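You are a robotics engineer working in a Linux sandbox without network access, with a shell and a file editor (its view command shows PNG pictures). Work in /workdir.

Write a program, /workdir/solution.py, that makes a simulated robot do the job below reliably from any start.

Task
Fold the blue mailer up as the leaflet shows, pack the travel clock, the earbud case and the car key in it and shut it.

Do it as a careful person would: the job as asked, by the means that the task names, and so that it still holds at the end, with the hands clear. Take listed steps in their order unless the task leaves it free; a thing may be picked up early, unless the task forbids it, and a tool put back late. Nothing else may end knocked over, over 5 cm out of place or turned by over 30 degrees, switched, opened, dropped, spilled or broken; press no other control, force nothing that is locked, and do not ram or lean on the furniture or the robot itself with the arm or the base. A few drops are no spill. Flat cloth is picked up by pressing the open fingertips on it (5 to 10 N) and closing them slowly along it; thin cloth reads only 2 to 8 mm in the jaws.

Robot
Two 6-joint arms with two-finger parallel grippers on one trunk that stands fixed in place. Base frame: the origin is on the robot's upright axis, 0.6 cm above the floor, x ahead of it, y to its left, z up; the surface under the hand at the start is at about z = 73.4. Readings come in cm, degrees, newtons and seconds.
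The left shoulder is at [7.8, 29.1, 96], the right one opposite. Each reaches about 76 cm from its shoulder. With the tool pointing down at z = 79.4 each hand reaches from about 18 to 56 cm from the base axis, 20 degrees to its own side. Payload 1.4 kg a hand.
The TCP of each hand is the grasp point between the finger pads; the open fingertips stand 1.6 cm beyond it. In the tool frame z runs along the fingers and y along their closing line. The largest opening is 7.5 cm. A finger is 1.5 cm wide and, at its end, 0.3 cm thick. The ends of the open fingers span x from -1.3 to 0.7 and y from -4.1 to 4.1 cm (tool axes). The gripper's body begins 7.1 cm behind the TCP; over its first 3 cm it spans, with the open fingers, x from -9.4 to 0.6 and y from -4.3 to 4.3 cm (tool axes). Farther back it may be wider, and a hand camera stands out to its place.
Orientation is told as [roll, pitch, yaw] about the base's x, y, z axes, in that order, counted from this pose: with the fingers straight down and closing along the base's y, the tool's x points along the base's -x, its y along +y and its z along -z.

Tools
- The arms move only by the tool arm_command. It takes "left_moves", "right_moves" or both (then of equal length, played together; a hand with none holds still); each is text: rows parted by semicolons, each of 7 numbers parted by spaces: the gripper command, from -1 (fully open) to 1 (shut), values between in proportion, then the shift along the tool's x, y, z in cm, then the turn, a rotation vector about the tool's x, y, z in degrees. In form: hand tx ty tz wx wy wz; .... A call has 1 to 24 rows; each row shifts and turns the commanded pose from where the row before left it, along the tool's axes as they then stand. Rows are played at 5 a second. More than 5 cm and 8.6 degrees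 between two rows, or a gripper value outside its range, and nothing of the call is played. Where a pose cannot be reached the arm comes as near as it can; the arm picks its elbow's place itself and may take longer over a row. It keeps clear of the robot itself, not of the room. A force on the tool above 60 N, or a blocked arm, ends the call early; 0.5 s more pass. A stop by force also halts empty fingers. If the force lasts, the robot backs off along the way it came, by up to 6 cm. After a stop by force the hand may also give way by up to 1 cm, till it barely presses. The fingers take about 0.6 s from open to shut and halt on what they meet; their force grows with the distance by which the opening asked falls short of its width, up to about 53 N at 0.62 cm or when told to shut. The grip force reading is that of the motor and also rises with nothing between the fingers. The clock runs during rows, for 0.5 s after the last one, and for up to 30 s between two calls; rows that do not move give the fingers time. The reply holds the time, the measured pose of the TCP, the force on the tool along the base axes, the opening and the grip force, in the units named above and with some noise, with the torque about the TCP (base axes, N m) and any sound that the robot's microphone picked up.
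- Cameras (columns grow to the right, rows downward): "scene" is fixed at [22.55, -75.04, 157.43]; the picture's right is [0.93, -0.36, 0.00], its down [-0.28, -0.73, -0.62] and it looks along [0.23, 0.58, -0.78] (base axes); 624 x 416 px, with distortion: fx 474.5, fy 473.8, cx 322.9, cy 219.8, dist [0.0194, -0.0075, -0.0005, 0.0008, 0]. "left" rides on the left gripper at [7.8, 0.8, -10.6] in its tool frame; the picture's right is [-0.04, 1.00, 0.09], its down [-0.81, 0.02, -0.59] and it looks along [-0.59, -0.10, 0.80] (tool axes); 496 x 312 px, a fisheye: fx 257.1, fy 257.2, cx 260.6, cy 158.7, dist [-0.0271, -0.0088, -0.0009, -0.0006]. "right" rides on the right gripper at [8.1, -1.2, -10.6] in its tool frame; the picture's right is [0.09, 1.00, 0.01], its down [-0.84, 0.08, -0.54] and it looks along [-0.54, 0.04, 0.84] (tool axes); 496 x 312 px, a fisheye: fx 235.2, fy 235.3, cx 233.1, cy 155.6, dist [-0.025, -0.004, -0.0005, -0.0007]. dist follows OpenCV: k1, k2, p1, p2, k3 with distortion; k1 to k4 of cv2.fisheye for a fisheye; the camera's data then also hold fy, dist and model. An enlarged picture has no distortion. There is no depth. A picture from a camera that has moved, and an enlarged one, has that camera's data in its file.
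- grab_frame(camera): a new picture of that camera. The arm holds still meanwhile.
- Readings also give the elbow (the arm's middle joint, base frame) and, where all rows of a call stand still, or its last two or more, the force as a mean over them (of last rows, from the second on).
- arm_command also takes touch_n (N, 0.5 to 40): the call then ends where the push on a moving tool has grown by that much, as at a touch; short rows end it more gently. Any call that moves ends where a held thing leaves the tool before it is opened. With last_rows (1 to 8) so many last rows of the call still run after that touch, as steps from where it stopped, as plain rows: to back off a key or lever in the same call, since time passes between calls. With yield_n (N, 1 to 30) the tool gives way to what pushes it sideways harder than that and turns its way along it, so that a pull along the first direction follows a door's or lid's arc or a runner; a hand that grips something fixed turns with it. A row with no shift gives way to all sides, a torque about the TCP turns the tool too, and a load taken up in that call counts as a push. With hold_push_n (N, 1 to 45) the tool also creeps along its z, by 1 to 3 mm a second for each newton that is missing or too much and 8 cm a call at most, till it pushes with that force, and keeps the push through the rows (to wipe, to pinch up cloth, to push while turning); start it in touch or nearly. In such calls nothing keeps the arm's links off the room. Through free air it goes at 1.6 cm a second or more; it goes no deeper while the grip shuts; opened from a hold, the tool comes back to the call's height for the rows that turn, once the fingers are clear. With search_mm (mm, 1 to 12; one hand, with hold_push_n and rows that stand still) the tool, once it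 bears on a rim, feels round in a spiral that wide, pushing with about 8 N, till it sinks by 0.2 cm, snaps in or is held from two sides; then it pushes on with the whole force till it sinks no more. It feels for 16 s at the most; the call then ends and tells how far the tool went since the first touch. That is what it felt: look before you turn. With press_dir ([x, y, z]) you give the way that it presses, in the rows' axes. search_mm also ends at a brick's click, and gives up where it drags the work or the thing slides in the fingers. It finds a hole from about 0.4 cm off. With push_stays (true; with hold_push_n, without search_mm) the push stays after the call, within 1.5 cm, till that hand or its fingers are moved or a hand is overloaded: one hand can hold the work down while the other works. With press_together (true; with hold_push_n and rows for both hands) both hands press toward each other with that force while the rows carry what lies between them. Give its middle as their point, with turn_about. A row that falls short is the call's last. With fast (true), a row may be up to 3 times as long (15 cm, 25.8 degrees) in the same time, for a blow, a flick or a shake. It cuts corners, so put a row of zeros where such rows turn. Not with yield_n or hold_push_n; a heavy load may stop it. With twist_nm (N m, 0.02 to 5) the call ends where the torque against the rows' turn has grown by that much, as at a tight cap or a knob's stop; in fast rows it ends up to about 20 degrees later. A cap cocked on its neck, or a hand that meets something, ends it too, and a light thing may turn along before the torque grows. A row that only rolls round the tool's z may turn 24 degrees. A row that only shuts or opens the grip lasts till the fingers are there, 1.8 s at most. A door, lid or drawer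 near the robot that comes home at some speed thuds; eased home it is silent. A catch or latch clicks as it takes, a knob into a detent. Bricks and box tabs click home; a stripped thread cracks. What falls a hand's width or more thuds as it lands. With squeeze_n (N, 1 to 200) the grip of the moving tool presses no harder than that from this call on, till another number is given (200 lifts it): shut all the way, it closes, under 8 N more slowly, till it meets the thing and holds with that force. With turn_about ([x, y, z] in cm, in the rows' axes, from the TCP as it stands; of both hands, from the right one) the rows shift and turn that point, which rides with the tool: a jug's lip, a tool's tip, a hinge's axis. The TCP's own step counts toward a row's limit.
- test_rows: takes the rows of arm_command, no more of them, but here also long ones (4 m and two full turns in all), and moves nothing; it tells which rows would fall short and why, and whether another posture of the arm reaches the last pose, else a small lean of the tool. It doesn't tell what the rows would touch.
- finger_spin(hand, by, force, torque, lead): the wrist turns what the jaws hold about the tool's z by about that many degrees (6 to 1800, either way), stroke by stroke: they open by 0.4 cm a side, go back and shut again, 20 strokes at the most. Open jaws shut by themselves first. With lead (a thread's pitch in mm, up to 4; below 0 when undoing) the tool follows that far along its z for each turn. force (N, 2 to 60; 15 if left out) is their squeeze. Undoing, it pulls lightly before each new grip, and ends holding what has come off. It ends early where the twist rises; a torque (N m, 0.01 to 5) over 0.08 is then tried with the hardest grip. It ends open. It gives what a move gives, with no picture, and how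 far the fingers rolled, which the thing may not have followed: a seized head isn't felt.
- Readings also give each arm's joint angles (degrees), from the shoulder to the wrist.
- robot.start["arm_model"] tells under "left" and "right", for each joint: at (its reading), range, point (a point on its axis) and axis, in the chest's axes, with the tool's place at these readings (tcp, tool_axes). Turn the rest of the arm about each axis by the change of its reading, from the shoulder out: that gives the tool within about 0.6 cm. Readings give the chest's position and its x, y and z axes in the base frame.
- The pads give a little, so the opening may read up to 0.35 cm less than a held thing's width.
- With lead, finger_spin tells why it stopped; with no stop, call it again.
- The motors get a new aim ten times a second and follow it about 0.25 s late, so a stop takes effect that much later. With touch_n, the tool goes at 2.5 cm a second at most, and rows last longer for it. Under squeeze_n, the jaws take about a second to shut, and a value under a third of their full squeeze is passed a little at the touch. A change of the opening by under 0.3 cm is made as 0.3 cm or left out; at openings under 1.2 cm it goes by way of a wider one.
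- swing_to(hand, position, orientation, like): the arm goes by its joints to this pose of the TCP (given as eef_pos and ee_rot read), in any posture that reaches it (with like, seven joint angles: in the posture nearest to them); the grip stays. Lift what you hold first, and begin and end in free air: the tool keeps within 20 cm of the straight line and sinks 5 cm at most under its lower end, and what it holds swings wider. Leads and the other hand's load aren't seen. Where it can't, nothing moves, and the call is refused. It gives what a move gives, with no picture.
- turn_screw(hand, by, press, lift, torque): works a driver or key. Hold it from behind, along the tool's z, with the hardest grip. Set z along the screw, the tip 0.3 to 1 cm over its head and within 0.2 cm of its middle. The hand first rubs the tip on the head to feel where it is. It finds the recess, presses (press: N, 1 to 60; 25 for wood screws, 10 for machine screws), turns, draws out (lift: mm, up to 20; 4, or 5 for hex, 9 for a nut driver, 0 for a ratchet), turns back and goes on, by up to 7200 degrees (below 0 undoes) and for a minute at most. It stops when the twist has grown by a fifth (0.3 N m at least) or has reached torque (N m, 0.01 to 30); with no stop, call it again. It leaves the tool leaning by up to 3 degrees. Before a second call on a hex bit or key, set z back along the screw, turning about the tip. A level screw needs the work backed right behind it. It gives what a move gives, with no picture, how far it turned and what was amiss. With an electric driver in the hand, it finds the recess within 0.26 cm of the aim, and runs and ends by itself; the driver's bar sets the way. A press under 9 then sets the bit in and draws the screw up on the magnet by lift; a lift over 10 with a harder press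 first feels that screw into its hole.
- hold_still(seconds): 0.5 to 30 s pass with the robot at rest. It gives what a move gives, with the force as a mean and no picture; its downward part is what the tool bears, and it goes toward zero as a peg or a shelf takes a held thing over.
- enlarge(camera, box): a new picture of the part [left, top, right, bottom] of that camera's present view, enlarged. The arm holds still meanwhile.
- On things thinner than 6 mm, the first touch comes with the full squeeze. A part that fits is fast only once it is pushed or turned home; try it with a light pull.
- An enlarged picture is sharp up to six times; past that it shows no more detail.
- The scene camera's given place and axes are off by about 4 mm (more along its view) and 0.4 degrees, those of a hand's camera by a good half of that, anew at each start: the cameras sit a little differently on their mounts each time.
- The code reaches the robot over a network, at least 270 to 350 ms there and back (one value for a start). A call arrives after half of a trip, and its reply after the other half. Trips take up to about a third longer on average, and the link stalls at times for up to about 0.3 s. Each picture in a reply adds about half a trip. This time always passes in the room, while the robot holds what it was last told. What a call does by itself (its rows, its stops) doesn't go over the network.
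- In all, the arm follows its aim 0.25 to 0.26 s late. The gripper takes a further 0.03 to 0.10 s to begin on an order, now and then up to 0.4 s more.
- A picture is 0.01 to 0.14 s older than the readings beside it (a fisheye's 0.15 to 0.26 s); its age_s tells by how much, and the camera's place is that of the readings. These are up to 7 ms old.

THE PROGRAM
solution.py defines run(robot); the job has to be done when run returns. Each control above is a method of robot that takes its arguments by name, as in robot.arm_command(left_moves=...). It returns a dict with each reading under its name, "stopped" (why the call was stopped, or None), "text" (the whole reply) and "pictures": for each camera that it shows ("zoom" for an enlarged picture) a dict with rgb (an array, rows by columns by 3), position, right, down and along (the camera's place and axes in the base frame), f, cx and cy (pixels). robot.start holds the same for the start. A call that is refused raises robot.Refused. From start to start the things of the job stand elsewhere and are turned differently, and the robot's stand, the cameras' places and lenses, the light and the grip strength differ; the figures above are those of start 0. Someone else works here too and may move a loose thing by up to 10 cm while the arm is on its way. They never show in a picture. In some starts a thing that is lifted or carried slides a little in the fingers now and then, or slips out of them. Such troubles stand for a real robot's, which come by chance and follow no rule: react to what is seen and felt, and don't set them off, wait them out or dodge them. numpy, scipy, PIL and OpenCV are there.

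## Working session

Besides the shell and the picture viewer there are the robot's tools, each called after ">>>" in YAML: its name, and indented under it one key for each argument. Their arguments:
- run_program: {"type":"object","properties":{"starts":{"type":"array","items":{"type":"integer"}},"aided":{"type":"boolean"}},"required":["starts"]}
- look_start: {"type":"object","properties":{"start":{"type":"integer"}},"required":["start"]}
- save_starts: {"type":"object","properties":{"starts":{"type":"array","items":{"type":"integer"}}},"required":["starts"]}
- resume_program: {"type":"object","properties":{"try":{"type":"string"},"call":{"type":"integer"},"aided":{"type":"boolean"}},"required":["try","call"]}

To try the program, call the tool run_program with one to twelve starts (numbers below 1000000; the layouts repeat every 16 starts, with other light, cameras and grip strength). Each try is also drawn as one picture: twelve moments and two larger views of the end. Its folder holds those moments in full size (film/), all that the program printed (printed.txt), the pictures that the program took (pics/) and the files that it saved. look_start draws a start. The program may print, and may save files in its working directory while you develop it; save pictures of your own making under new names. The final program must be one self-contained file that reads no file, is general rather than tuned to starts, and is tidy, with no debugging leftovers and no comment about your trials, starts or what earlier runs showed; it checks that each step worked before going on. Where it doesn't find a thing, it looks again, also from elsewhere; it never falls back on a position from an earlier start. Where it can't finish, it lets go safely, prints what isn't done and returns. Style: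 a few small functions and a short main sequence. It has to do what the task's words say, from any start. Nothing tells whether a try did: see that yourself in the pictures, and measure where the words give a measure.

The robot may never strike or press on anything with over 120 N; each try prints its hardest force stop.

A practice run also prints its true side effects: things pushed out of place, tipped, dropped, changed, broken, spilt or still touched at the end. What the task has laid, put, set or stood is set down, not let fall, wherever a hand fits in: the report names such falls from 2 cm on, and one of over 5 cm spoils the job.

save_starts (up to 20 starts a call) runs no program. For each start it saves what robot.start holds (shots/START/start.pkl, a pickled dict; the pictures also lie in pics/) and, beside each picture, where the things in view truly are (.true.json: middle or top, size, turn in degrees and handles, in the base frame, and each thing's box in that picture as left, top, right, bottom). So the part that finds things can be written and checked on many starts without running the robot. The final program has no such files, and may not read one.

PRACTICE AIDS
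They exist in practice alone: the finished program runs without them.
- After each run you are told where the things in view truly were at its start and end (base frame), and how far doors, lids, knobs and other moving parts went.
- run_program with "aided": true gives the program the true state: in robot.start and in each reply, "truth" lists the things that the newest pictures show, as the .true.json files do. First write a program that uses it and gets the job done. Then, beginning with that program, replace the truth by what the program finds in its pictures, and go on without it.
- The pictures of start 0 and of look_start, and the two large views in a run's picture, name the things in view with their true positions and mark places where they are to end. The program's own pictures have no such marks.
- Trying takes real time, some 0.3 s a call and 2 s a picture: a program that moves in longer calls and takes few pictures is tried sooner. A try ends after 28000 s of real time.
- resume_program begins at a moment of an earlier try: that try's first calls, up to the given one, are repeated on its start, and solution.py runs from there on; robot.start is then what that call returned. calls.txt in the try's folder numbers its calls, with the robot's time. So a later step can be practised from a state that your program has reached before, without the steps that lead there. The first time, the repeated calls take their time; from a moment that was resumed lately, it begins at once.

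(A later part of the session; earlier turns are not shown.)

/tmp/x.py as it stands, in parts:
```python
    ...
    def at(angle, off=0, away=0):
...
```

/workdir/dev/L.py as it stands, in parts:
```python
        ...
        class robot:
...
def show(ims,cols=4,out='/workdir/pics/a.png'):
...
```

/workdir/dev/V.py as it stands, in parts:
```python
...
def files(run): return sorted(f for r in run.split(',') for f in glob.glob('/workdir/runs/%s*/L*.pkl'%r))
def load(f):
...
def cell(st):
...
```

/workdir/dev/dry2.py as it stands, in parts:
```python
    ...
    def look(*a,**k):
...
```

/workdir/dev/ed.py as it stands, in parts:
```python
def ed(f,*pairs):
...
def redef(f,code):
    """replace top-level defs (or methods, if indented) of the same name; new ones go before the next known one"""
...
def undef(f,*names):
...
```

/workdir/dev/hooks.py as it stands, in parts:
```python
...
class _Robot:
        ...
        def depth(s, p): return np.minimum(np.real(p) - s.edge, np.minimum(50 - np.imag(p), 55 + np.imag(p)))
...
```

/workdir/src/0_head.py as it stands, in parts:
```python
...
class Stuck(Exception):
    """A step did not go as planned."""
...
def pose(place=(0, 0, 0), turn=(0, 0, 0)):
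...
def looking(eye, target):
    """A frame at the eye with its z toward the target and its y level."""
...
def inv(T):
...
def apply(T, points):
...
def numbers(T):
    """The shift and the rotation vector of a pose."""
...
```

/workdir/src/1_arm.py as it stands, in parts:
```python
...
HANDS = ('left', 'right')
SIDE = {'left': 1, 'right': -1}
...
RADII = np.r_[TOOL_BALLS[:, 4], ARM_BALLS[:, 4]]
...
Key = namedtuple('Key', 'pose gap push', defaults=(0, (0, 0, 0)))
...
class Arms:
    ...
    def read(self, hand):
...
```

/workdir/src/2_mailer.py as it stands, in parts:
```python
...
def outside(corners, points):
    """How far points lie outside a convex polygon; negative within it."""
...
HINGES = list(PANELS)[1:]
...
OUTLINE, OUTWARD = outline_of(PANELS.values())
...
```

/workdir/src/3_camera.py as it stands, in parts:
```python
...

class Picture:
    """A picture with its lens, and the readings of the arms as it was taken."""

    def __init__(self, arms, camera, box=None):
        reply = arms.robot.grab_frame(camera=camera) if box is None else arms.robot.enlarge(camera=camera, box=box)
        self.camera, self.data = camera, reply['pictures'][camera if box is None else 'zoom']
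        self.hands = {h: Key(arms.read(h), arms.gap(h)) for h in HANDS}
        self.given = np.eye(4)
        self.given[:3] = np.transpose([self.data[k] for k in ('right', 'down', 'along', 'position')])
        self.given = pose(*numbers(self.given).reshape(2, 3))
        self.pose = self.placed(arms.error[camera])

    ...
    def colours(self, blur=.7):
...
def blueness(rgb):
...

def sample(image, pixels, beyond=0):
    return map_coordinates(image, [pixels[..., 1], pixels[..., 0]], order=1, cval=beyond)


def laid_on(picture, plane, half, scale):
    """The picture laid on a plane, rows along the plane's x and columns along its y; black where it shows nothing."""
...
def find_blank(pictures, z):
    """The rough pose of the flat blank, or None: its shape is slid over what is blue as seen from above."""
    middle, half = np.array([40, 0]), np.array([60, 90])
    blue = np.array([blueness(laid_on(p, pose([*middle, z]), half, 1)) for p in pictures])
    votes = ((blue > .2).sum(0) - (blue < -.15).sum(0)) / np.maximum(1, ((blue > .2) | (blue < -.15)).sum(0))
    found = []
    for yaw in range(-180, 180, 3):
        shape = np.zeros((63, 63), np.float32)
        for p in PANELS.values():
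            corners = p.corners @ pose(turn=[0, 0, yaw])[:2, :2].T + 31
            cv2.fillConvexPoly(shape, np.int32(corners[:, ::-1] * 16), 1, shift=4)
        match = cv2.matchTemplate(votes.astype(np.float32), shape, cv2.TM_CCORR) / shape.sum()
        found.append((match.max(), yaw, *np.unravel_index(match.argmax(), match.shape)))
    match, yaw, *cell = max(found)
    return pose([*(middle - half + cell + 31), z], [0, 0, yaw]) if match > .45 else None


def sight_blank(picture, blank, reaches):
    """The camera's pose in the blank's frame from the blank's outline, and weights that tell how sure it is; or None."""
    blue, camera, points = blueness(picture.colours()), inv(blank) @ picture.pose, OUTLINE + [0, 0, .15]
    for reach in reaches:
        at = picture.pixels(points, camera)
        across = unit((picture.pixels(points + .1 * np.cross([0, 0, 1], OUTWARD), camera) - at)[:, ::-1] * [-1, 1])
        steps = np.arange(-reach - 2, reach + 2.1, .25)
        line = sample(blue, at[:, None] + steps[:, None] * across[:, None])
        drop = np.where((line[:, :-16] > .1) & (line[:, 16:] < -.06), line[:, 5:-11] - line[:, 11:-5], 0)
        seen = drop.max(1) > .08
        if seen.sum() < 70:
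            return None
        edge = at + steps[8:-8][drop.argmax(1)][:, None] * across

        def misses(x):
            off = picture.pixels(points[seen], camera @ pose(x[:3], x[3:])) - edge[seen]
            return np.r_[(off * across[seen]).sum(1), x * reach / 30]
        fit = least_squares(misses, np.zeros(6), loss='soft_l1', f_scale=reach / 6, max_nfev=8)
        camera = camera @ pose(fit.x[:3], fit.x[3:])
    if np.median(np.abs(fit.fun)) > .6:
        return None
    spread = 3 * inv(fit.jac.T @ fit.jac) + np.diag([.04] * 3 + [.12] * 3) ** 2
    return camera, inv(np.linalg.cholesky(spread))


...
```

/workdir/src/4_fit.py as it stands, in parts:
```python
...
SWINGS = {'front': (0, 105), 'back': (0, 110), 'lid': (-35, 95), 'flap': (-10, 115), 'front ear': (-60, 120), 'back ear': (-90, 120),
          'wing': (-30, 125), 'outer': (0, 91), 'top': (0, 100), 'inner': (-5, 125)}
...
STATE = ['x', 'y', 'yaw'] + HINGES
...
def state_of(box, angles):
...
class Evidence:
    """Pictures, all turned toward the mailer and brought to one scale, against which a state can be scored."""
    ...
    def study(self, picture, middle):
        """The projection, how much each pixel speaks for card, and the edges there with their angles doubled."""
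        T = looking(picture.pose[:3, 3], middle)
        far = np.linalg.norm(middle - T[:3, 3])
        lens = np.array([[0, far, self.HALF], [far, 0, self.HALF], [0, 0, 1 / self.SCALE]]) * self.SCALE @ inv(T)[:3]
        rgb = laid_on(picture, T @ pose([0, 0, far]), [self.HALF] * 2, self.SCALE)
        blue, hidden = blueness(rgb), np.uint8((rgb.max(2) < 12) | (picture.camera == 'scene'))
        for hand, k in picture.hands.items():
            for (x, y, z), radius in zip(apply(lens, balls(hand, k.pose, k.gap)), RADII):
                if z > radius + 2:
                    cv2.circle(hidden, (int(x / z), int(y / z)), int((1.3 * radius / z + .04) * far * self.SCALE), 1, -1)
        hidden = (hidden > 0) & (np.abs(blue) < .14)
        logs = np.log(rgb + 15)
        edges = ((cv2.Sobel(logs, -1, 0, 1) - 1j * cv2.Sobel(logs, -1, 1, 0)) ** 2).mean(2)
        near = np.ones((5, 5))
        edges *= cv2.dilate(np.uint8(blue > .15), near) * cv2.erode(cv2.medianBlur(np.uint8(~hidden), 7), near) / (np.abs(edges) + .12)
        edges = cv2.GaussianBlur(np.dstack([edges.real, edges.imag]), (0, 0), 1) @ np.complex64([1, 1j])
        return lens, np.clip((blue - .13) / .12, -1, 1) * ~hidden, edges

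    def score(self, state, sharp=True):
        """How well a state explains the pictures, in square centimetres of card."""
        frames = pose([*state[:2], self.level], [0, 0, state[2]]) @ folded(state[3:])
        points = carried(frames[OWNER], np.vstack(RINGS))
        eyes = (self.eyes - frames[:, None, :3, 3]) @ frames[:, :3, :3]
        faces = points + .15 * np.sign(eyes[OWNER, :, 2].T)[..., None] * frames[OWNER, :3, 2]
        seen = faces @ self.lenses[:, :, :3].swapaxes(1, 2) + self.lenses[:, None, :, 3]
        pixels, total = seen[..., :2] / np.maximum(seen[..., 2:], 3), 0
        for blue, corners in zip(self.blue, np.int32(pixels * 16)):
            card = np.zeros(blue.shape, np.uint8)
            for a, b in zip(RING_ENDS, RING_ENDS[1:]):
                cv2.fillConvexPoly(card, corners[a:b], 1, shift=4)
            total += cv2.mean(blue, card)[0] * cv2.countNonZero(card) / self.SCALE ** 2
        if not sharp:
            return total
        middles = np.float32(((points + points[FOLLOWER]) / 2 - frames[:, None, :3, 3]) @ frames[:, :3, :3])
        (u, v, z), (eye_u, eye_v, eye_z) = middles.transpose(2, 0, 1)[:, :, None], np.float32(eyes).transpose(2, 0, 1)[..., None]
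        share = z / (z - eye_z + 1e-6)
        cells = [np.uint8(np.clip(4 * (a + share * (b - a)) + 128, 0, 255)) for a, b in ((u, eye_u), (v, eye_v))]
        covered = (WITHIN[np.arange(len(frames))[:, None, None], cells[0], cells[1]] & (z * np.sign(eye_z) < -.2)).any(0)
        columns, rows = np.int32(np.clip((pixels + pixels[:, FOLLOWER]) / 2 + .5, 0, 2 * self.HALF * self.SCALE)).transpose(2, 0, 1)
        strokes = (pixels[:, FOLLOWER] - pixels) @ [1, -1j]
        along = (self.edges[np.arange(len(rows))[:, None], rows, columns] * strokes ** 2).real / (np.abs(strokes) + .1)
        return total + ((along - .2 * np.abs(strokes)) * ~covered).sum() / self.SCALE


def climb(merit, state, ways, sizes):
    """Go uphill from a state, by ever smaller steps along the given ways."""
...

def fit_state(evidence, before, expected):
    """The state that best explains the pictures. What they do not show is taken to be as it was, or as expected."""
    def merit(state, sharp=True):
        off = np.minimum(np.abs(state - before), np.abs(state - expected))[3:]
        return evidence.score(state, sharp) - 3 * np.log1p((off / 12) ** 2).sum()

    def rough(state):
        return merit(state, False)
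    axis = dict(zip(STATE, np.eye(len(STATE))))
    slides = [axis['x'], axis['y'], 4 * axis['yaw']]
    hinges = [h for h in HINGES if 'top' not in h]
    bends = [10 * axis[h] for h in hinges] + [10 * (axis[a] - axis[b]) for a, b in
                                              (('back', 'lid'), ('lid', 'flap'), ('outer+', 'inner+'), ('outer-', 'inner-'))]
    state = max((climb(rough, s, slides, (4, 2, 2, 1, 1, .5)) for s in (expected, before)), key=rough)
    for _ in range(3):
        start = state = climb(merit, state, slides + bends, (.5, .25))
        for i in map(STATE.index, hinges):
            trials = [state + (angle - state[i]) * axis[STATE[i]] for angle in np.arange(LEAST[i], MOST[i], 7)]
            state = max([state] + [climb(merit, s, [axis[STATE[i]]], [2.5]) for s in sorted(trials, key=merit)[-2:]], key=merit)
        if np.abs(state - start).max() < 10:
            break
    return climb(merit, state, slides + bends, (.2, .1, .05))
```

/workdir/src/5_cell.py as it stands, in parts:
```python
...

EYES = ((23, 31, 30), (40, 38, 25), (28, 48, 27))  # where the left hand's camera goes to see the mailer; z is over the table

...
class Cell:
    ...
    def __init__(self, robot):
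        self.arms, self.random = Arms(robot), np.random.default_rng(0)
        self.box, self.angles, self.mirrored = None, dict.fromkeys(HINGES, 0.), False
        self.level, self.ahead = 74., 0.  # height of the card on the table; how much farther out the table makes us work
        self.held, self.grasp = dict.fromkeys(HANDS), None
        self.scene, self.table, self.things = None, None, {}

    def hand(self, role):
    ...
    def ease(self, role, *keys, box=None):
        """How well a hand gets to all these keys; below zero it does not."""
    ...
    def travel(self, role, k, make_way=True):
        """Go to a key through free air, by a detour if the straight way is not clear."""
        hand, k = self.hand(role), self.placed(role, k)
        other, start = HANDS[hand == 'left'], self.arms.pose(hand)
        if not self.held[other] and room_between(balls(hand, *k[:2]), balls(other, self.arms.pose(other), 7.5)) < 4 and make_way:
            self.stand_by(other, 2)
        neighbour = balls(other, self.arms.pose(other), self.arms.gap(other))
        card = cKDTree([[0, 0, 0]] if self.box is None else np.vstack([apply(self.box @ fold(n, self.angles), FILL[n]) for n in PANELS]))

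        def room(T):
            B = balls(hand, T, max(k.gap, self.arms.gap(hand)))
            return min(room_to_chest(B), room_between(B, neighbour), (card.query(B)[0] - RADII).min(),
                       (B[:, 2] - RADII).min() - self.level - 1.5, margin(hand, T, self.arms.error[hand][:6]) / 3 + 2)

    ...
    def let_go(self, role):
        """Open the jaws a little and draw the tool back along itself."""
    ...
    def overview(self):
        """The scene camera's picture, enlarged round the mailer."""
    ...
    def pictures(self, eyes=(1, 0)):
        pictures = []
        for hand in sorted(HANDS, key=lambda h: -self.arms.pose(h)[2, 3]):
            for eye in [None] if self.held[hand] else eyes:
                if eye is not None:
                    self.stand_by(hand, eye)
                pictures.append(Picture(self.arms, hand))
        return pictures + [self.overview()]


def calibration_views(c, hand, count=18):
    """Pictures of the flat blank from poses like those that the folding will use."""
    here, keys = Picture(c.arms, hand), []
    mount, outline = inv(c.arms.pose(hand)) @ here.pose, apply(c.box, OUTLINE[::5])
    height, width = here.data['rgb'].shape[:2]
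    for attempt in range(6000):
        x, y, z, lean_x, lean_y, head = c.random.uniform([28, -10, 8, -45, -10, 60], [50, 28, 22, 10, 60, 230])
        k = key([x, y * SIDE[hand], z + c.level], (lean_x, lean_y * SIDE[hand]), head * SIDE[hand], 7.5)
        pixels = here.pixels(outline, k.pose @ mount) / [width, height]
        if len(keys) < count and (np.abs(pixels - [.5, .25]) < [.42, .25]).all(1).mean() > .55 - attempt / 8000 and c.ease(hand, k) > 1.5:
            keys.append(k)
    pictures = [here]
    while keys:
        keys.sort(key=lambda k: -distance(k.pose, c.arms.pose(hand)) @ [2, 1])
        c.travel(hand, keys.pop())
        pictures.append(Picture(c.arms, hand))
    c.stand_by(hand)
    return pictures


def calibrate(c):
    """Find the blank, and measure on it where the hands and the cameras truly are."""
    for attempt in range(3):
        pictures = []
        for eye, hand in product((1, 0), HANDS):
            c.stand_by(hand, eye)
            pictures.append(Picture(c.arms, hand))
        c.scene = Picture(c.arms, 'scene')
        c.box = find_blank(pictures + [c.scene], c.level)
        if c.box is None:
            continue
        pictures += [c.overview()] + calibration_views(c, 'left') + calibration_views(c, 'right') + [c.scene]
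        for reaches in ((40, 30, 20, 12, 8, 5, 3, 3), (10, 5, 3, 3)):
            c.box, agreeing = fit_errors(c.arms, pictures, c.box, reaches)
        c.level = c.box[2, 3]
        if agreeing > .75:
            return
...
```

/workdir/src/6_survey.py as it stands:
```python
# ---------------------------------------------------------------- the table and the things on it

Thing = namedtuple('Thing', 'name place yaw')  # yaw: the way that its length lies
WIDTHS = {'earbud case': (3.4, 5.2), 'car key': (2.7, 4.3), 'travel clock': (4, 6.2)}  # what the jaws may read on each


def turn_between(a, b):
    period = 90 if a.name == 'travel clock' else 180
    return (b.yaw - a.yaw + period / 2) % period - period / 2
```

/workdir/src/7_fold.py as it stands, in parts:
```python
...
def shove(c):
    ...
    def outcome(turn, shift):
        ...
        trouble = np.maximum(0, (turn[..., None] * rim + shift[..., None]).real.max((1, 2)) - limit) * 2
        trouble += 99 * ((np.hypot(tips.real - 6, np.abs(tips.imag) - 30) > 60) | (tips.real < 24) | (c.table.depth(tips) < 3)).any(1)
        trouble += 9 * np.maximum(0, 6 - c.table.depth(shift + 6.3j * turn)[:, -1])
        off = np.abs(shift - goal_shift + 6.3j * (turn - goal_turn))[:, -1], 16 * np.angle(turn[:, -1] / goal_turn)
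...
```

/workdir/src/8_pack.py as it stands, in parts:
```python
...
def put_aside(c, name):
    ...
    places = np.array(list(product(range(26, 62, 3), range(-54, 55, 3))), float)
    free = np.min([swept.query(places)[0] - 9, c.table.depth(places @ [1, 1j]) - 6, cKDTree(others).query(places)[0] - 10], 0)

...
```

```bash
cd /workdir/dev && cat > /tmp/p.py <<'EOF'
from ed import *
ed('3_',"def sample(",'''def against_table(rgb):
    """Each pixel's brightness and hue relative to the table, which is taken to be the warmest wide area in view."""
    blue, shown = blueness(rgb), (blueness(rgb) < .1) & (rgb.max(-1) > 30)
    table = np.median(rgb[shown & (blue <= np.quantile(blue[shown], .35))], 0) if shown.any() else 255
    logs = np.log((rgb + 8) / (table + 8))
    return logs.mean(-1), logs - logs.mean(-1, keepdims=True)


def like_table(rgb):
    light, hue = against_table(rgb)
    return np.hypot(np.linalg.norm(hue, axis=-1) / .11, np.maximum(light / .45, -light / .8)) < 1


def sample(''',
"    blue, camera, points = blueness(picture.colours()), inv(blank) @ picture.pose, OUTLINE + [0, 0, .15]\n",
"    rgb, camera, points = picture.colours(), inv(blank) @ picture.pose, OUTLINE + [0, 0, .15]\n    planes = blueness(rgb), rgb[..., 0], rgb[..., 1]\n",
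"""        line = sample(blue, at[:, None] + steps[:, None] * across[:, None])
        drop = np.where((line[:, :-16] > .1) & (line[:, 16:] < -.06), line[:, 5:-11] - line[:, 11:-5], 0)
""","""        blue, red, green = [sample(plane, at[:, None] + steps[:, None] * across[:, None]) for plane in planes]
        drop = (blue[:, 5:-11] - blue[:, 11:-5]) * (blue[:, :-16] > .1) * (blue[:, 16:] < .04) * (red[:, 16:] > .85 * green[:, :-16])
""",
"""    blue = np.array([blueness(laid_on(p, pose([*middle, z]), half, 1)) for p in pictures])
    votes = ((blue > .2).sum(0) - (blue < -.15).sum(0)) / np.maximum(1, ((blue > .2) | (blue < -.15)).sum(0))
""","""    maps = [laid_on(p, pose([*middle, z]), half, 1) for p in pictures]
    card, table = sum(blueness(rgb) > .2 for rgb in maps), sum(map(like_table, maps))
    votes = (card - table) / np.maximum(1, card + table)
""",
"""        self.given = np.eye(4)
        self.given[:3] = np.transpose([self.data[k] for k in ('right', 'down', 'along', 'position')])
        self.given = pose(*numbers(self.given).reshape(2, 3))
""","        self.given = given_pose(self.data)\n",
"class Picture:",'''def given_pose(data):
    axes = np.transpose([data[k] for k in ('right', 'down', 'along')])
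    return pose(data['position'], Rotation.from_matrix(axes).as_rotvec(degrees=True))


class Picture:''',"def sample(image, pixels, beyond=0):","def sample(image, pixels):",", order=1, cval=beyond)",", order=1)")
ed('4_',"hidden = (hidden > 0) & (np.abs(blue) < .14)","hidden = (hidden > 0) & (blue < .14) & ~like_table(rgb)")
redef('4_','''
def fit_state(evidence, before, expected):
    """The state that best explains the pictures. What they do not show is taken to be as it was, or as expected."""
    def merit(state, sharp=True):
        off = np.minimum(np.abs(state - before), np.abs(state - expected)) / np.r_[1, 1, 4, [12] * len(HINGES)]
        return evidence.score(state, sharp) - 3 * np.log1p(off ** 2).sum()

    def slid(state):
        return climb(lambda s: merit(s, False), state, slides, (4, 2, 2, 1, 1, .5))

    def loose(state):
        locked = [s for s in '+-' if state @ (axis['outer' + s] + axis['top' + s] + axis['inner' + s]) > 255]
        return [h for h in HINGES if 'top' not in h and not (h[-1] in locked and ('ear' in h or 'inner' in h))]

    def tuned(state, *sizes):
        chains = [(a, b) for a, b in (('back', 'lid'), ('lid', 'flap'), ('outer+', 'inner+'), ('outer-', 'inner-')) if b in loose(state)]
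        return climb(merit, state, slides + [10 * axis[h] for h in loose(state)] + [10 * (axis[a] - 1.6 * axis[b]) for a, b in chains], sizes)
    axis = dict(zip(STATE, np.eye(len(STATE))))
    slides = [axis['x'], axis['y'], 4 * axis['yaw']]
    starts = [expected, before, slid(expected), slid(before)]
    if max(map(evidence.share, starts)) < .7:
        starts.append(max((slid(expected + by @ np.array(slides)) for by in product((-10, 0, 10), repeat=3)), key=evidence.share))
    state = max((tuned(s, .5, .25) for s in starts), key=merit)
    for _ in range(3):
        start = state
        for h in loose(state):
            trials = [state + (angle - state @ axis[h]) * axis[h] for angle in range(*SWINGS[h.rstrip('+-')], 7)]
            state = max([state] + [climb(merit, s, [axis[h]], [2.5]) for s in sorted(trials, key=merit)[-2:]], key=merit)
        state = tuned(state, .3, .15)
        if np.abs(state - start).max() < 10:
            break
    return tuned(state, .1, .05)
''')
ed('4_',"    def score(self","""    def share(self, state):
        \"\"\"The share of all that is blue which a state accounts for.\"\"\"
        return self.score(state, False) * self.SCALE ** 2 / (self.blue.clip(0).sum() + 2000)

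    def score(self""")
undef('5_','gaze')
ed('5_',"EYES = ((23, 31, 30), (40, 38, 25), (28, 48, 27))  # where the left hand's camera goes to see the mailer; z is over the table",
"""# Places of the left hand's camera, each with the point that it looks at; z is counted from the table.
EYES = {'front': ((23, 31, 30), (40, 5, 4)), 'side': ((38, 39, 25), (40, 11, 0)), 'rear': ((51, 33, 26), (42, 6, 2)),
        'far': ((28, 48, 27), (40, 8, 3)), 'top': ((35, 9, 31), (36, 0, 0))}""",
"        self.scene, self.table, self.things = None, None, {}\n",
"        self.scene, self.seen, self.table, self.things = None, None, None, {}\n        self.mounts = {h: inv(self.arms.read(h)) @ given_pose(robot.start['pictures'][h]) for h in HANDS}\n",
"self.stand_by(other, 2)","self.stand_by(other, 'far')",
"(B[:, 2] - RADII).min() - self.level - 1.5, margin","(B[:, 2] - RADII).min() - self.level - 1.5, 66 + self.ahead - (B[:, 0] + RADII).max(),\n                       margin",
"""    here, keys = Picture(c.arms, hand), []
    mount, outline = inv(c.arms.pose(hand)) @ here.pose, apply(c.box, OUTLINE[::5])
""","    here, keys, outline = Picture(c.arms, hand), [], apply(c.box, OUTLINE[::5])\n","k.pose @ mount)","k.pose @ c.mounts[hand])",
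"""        pictures = []
        for eye, hand in product((1, 0), HANDS):
            c.stand_by(hand, eye)
            pictures.append(Picture(c.arms, hand))
""","        pictures = [c.view(hand, eye) for eye, hand in product(('rear', 'side', 'far', 'front'), HANDS)]\n",
"        c.level = c.box[2, 3]\n","        c.level, c.seen = c.box[2, 3], state_of(c.box, c.angles)\n","for attempt in range(3):","for _ in range(3):")
redef('5_','''
    def gaze(self, hand, eye, target):
        """The key at which a hand's camera stands at the eye and sees the target past its fingertips."""
        camera = looking(*np.multiply([eye, target], [1, SIDE[hand], 1]) + [self.ahead, 0, self.level])
        return Key(camera @ pose(turn=[0, -17, 0]) @ pose(turn=[0, 0, 90]) @ inv(self.mounts[hand]), 7.5)

    def stand_by(self, role, eye='front'):
        hand = self.hand(role)
        if self.held[hand]:
            self.let_go(hand)
        self.travel(hand, self.gaze(hand, *EYES[eye]), eye == 'top')

    def view(self, hand, eye):
        self.stand_by(hand, eye)
        return Picture(self.arms, hand)

    def pictures(self):
        """Bring the mailer's pose and angles in line with what the free hands' cameras and the scene camera see."""
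        free = sorted((h for h in HANDS if not self.held[h]), key=lambda h: -self.arms.pose(h)[2, 3])
        for eyes in (('rear', 'side', 'front')[len(free) - 1:], ('rear', 'far', 'front')):
            pictures = [self.view(hand, eye) for hand in free for eye in eyes] + [self.overview()]
            evidence, expected = Evidence(pictures, apply(self.box, [0, 3, 5]), self.level), state_of(self.box, self.angles)
            self.seen[2] += 360 * round((expected[2] - self.seen[2]) / 360)
            state = fit_state(evidence, self.seen, expected)
            self.box = pose([*state[:2], self.level], [0, 0, state[2]])
            if evidence.share(state) > .6:
                self.seen, self.angles = state, dict(zip(HINGES, state[3:]))
                return
        raise Stuck('the mailer cannot be made out')
''')
ed('5_',"def pictures(self):","def look(self):")
open('/workdir/src/6_survey.py','w').write('''

# ---------------------------------------------------------------- the table and the things on it

Thing = namedtuple('Thing', 'name place yaw width')  # yaw: the way that its length lies
SIZES = {'earbud case': (4.4, 6.2), 'car key': (3.6, 6.6), 'travel clock': (5.2, 5.2)}
SURVEY_EYES = (((30, 30, 34), (42, 46, 0)), ((34, 42, 34), (37, 46, 0)), ((26, 34, 34), (29, 34, 0)), ((34, 22, 34), (52, 22, 0)),
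               ((27, 14, 34), (29, 12, 0)), EYES['side'], EYES['front'])


def turn_between(a, b):
    period = 90 if a.name == 'travel clock' else 180
    return (b.yaw - a.yaw + period / 2) % period - period / 2


def tidied(mask, closing, opening):
    for operation, size in ((cv2.MORPH_CLOSE, closing), (cv2.MORPH_OPEN, opening)):
        mask = cv2.morphologyEx(np.uint8(mask), operation, cv2.getStructuringElement(cv2.MORPH_ELLIPSE, (size, size)))
    return mask


def things_in(picture, level, middle, half, scale=8):
    """The things that a picture shows near a place: a pink case, a black key, and a red clock with a white dial."""
    rgb = laid_on(picture, pose([*middle, level + 1.1]), half, scale)
    (light, hue), other = against_table(rgb), ~like_table(rgb) & (blueness(rgb) < .13)
    redness, unseen = (rgb[..., 0] + 8) / (rgb[..., 1] + 8), cv2.dilate(np.uint8(rgb.max(2) == 0), np.ones((9, 9))) > 0
    red, white = other & (redness > 1.85), other & (light > 0) & (redness < 1.22)
    pink = other & (hue[..., 1] < -.04) & (light > -.3) & (redness > 1.22) & ~red
    masks = {'earbud case': tidied(pink, 3, 13), 'car key': tidied(other & (light < -.5) & (redness < 1.45), 7, 13),
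             'travel clock': tidied(red | white, 7, 7)}
    for name, mask in masks.items():
        for outline in cv2.findContours(mask, cv2.RETR_EXTERNAL, cv2.CHAIN_APPROX_NONE)[0]:
            centre, sides, yaw = cv2.minAreaRect(np.float32(outline[:, 0, ::-1] / scale + middle - half))
            off = np.sort(sides) - SIZES[name]
            if off.min() > -1.3 and off.max() < 1.9 and cv2.contourArea(outline) > .7 * np.prod(sides) * scale ** 2:
                within = cv2.drawContours(0 * mask, [outline], 0, 1, -1) > 0
                if not unseen[within].any() and (name != 'travel clock' or red[within].mean() > .1):
                    yield Thing(name, np.array(centre), yaw + 90 * (sides[1] > sides[0]), min(sides))


def table_in(pictures, level):
    """The corners of the table's top."""
    middle, half = np.array([45, 0]), np.array([35, 70])
    maps = [laid_on(p, pose([*middle, level - .15]), half, 1) for p in pictures]
    mask = tidied(sum(map(like_table, maps)) >= 2, 1, 5)
    parts = [part for part in cv2.findContours(mask, cv2.RETR_EXTERNAL, cv2.CHAIN_APPROX_SIMPLE)[0] if cv2.contourArea(part) > 400]
    if not parts:
        raise Stuck('the table cannot be made out')
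    return cv2.convexHull(np.float32(np.vstack(parts)[:, 0, ::-1] + middle - half))[:, 0]


def on_table(c, places):
    """How far places, given as complex numbers, lie within the table's edges."""
    return -outside(c.table, np.stack([np.real(places), np.imag(places)], -1))


def agreed(c, pictures, names):
    """Note those of the named things that at least two pictures show at one place; return the names of the others."""
    found = [t for p in pictures for t in things_in(p, c.level, (42, 0), (30, 66)) if on_table(c, t.place @ [1, 1j]) > 0]
    missing = []
    for name in names:
        groups = [[b for b in found if b.name == name and np.linalg.norm(a.place - b.place) < 1.5] for a in found if a.name == name]
        group = max(groups, key=len, default=[])
        if len(group) < 2:
            missing.append(name)
        else:
            c.things[name] = min(group, key=lambda a: sum(abs(turn_between(a, b)) / 20 + np.linalg.norm(a.place - b.place) for b in group))
    return missing


def survey(c, names=tuple(SIZES)):
    """Look over the whole table for the named things, from other places again if one is not found."""
    pictures = []
    for spread in (0, 5, 8):
        for hand, (eye, target) in product(HANDS, SURVEY_EYES):
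            by = c.random.normal(0, spread, 3) * [1, 1, .3]
            k = c.gaze(hand, eye + by, target + by * [2, 2, 0])
            if c.ease(hand, k) > 0:
                c.travel(hand, k)
                pictures.append(Picture(c.arms, hand))
        pictures.append(Picture(c.arms, 'scene'))
        if c.table is None:
            c.table = table_in(pictures, c.level)
            c.ahead = np.clip(10 - on_table(c, 40), 0, 6)
        if not (names := agreed(c, pictures, names)):
            return
    raise Stuck('the %s cannot be found' % names[0])


def look_closely(c, name, hand):
    """Find a thing anew in the picture of a hand that is near it, or else anywhere on the table."""
    place = c.things[name].place
    found = [t for t in things_in(Picture(c.arms, hand), c.level, place, (16, 16)) if t.name == name]
    if found:
        c.things[name] = min(found, key=lambda t: np.linalg.norm(t.place - place))
    else:
        survey(c, [name])
    return bool(found)
''')
ed('7_',"c.table.depth(tips)","on_table(c, tips)","c.table.depth(shift","on_table(c, shift")
ed('8_',"c.table.depth(places","on_table(c, places")
EOF
python3 - < /tmp/p.py; cat > sv.py <<'EOF'
"""survey bench"""
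from V import *
ims=[]
for f in files(sys.argv[1]):
    if not ('survey' in f or 'close' in f or 'inside' in f): continue
    d=load(f); c=cell(d['after']); T=d['truth']['things']
    def err(t): v=T[t.name]; return '%s %s %.0f w%.1f'%(t.name[-4:],(t.place-v[0][:2]).round(1),turn_between(t,t._replace(yaw=v[1])),t.width-v[3][0])
    if 'survey' in f:
        c.table=table_in(d['P'],c.level); c.things={}; t0=time.time(); miss=agreed(c,d['P'],list(SIZES)); t0=time.time()-t0
        al=[t for p in d['P'] for t in things_in(p,c.level,(42,0),(30,66))]; ok=lambda t:np.linalg.norm(t.place-T[t.name][0][:2])<1.5
        print(d['name'],len(d['P']),'%.0fs'%t0,miss,[(sum(ok(t) for t in al if t.name==n).__int__(),sum(not ok(t) for t in al if t.name==n)) for n in SIZES],*map(err,c.things.values()),'edge %.0f'%(40-on_table(c,40)))
        maps=np.array([laid_on(p,pose([45,0,c.level]),(35,70),3) for p in d['P']]); v=sum(map(like_table,maps)); maps[maps.max(-1)<55]=np.nan
        import warnings; warnings.simplefilter('ignore'); im=np.nan_to_num(np.nanmedian(maps,0)).astype('u1'); im[::4,::4][v[::4,::4]>=2]=255
        cv2.polylines(im,[np.int32((c.table-[10,-70])[:,::-1]*3)],True,(255,255,0)); ims.append(im[::-1,::-1])
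    else:
        n=d['tag'][6:]; n=n if n in T else 'car key'; print(' ',d['name'],*[err(t) for t in things_in(d['P'][0],c.level,T[n][0][:2],(16,16))],sep=' | ')
if ims: show(ims,min(4,len(ims)))
EOF
python3 sv.py 064,067
```

```text
Traceback (most recent call last):
  File "/workdir/dev/sv.py", line 6, in <module>
    d=load(f); c=cell(d['after']); T=d['truth']['things']
                 ~~~~^^^^^^^^^^^^
  File "/workdir/dev/V.py", line 13, in cell
    c.things={n:Thing(*t) for n,t in st.pop('things',{}).items()}; st['angles']=dict(st['angles']); c.__dict__.update(st); return c
                ~~~~~^^^^
TypeError: Thing.__new__() missing 1 required positional argument: 'width'
```

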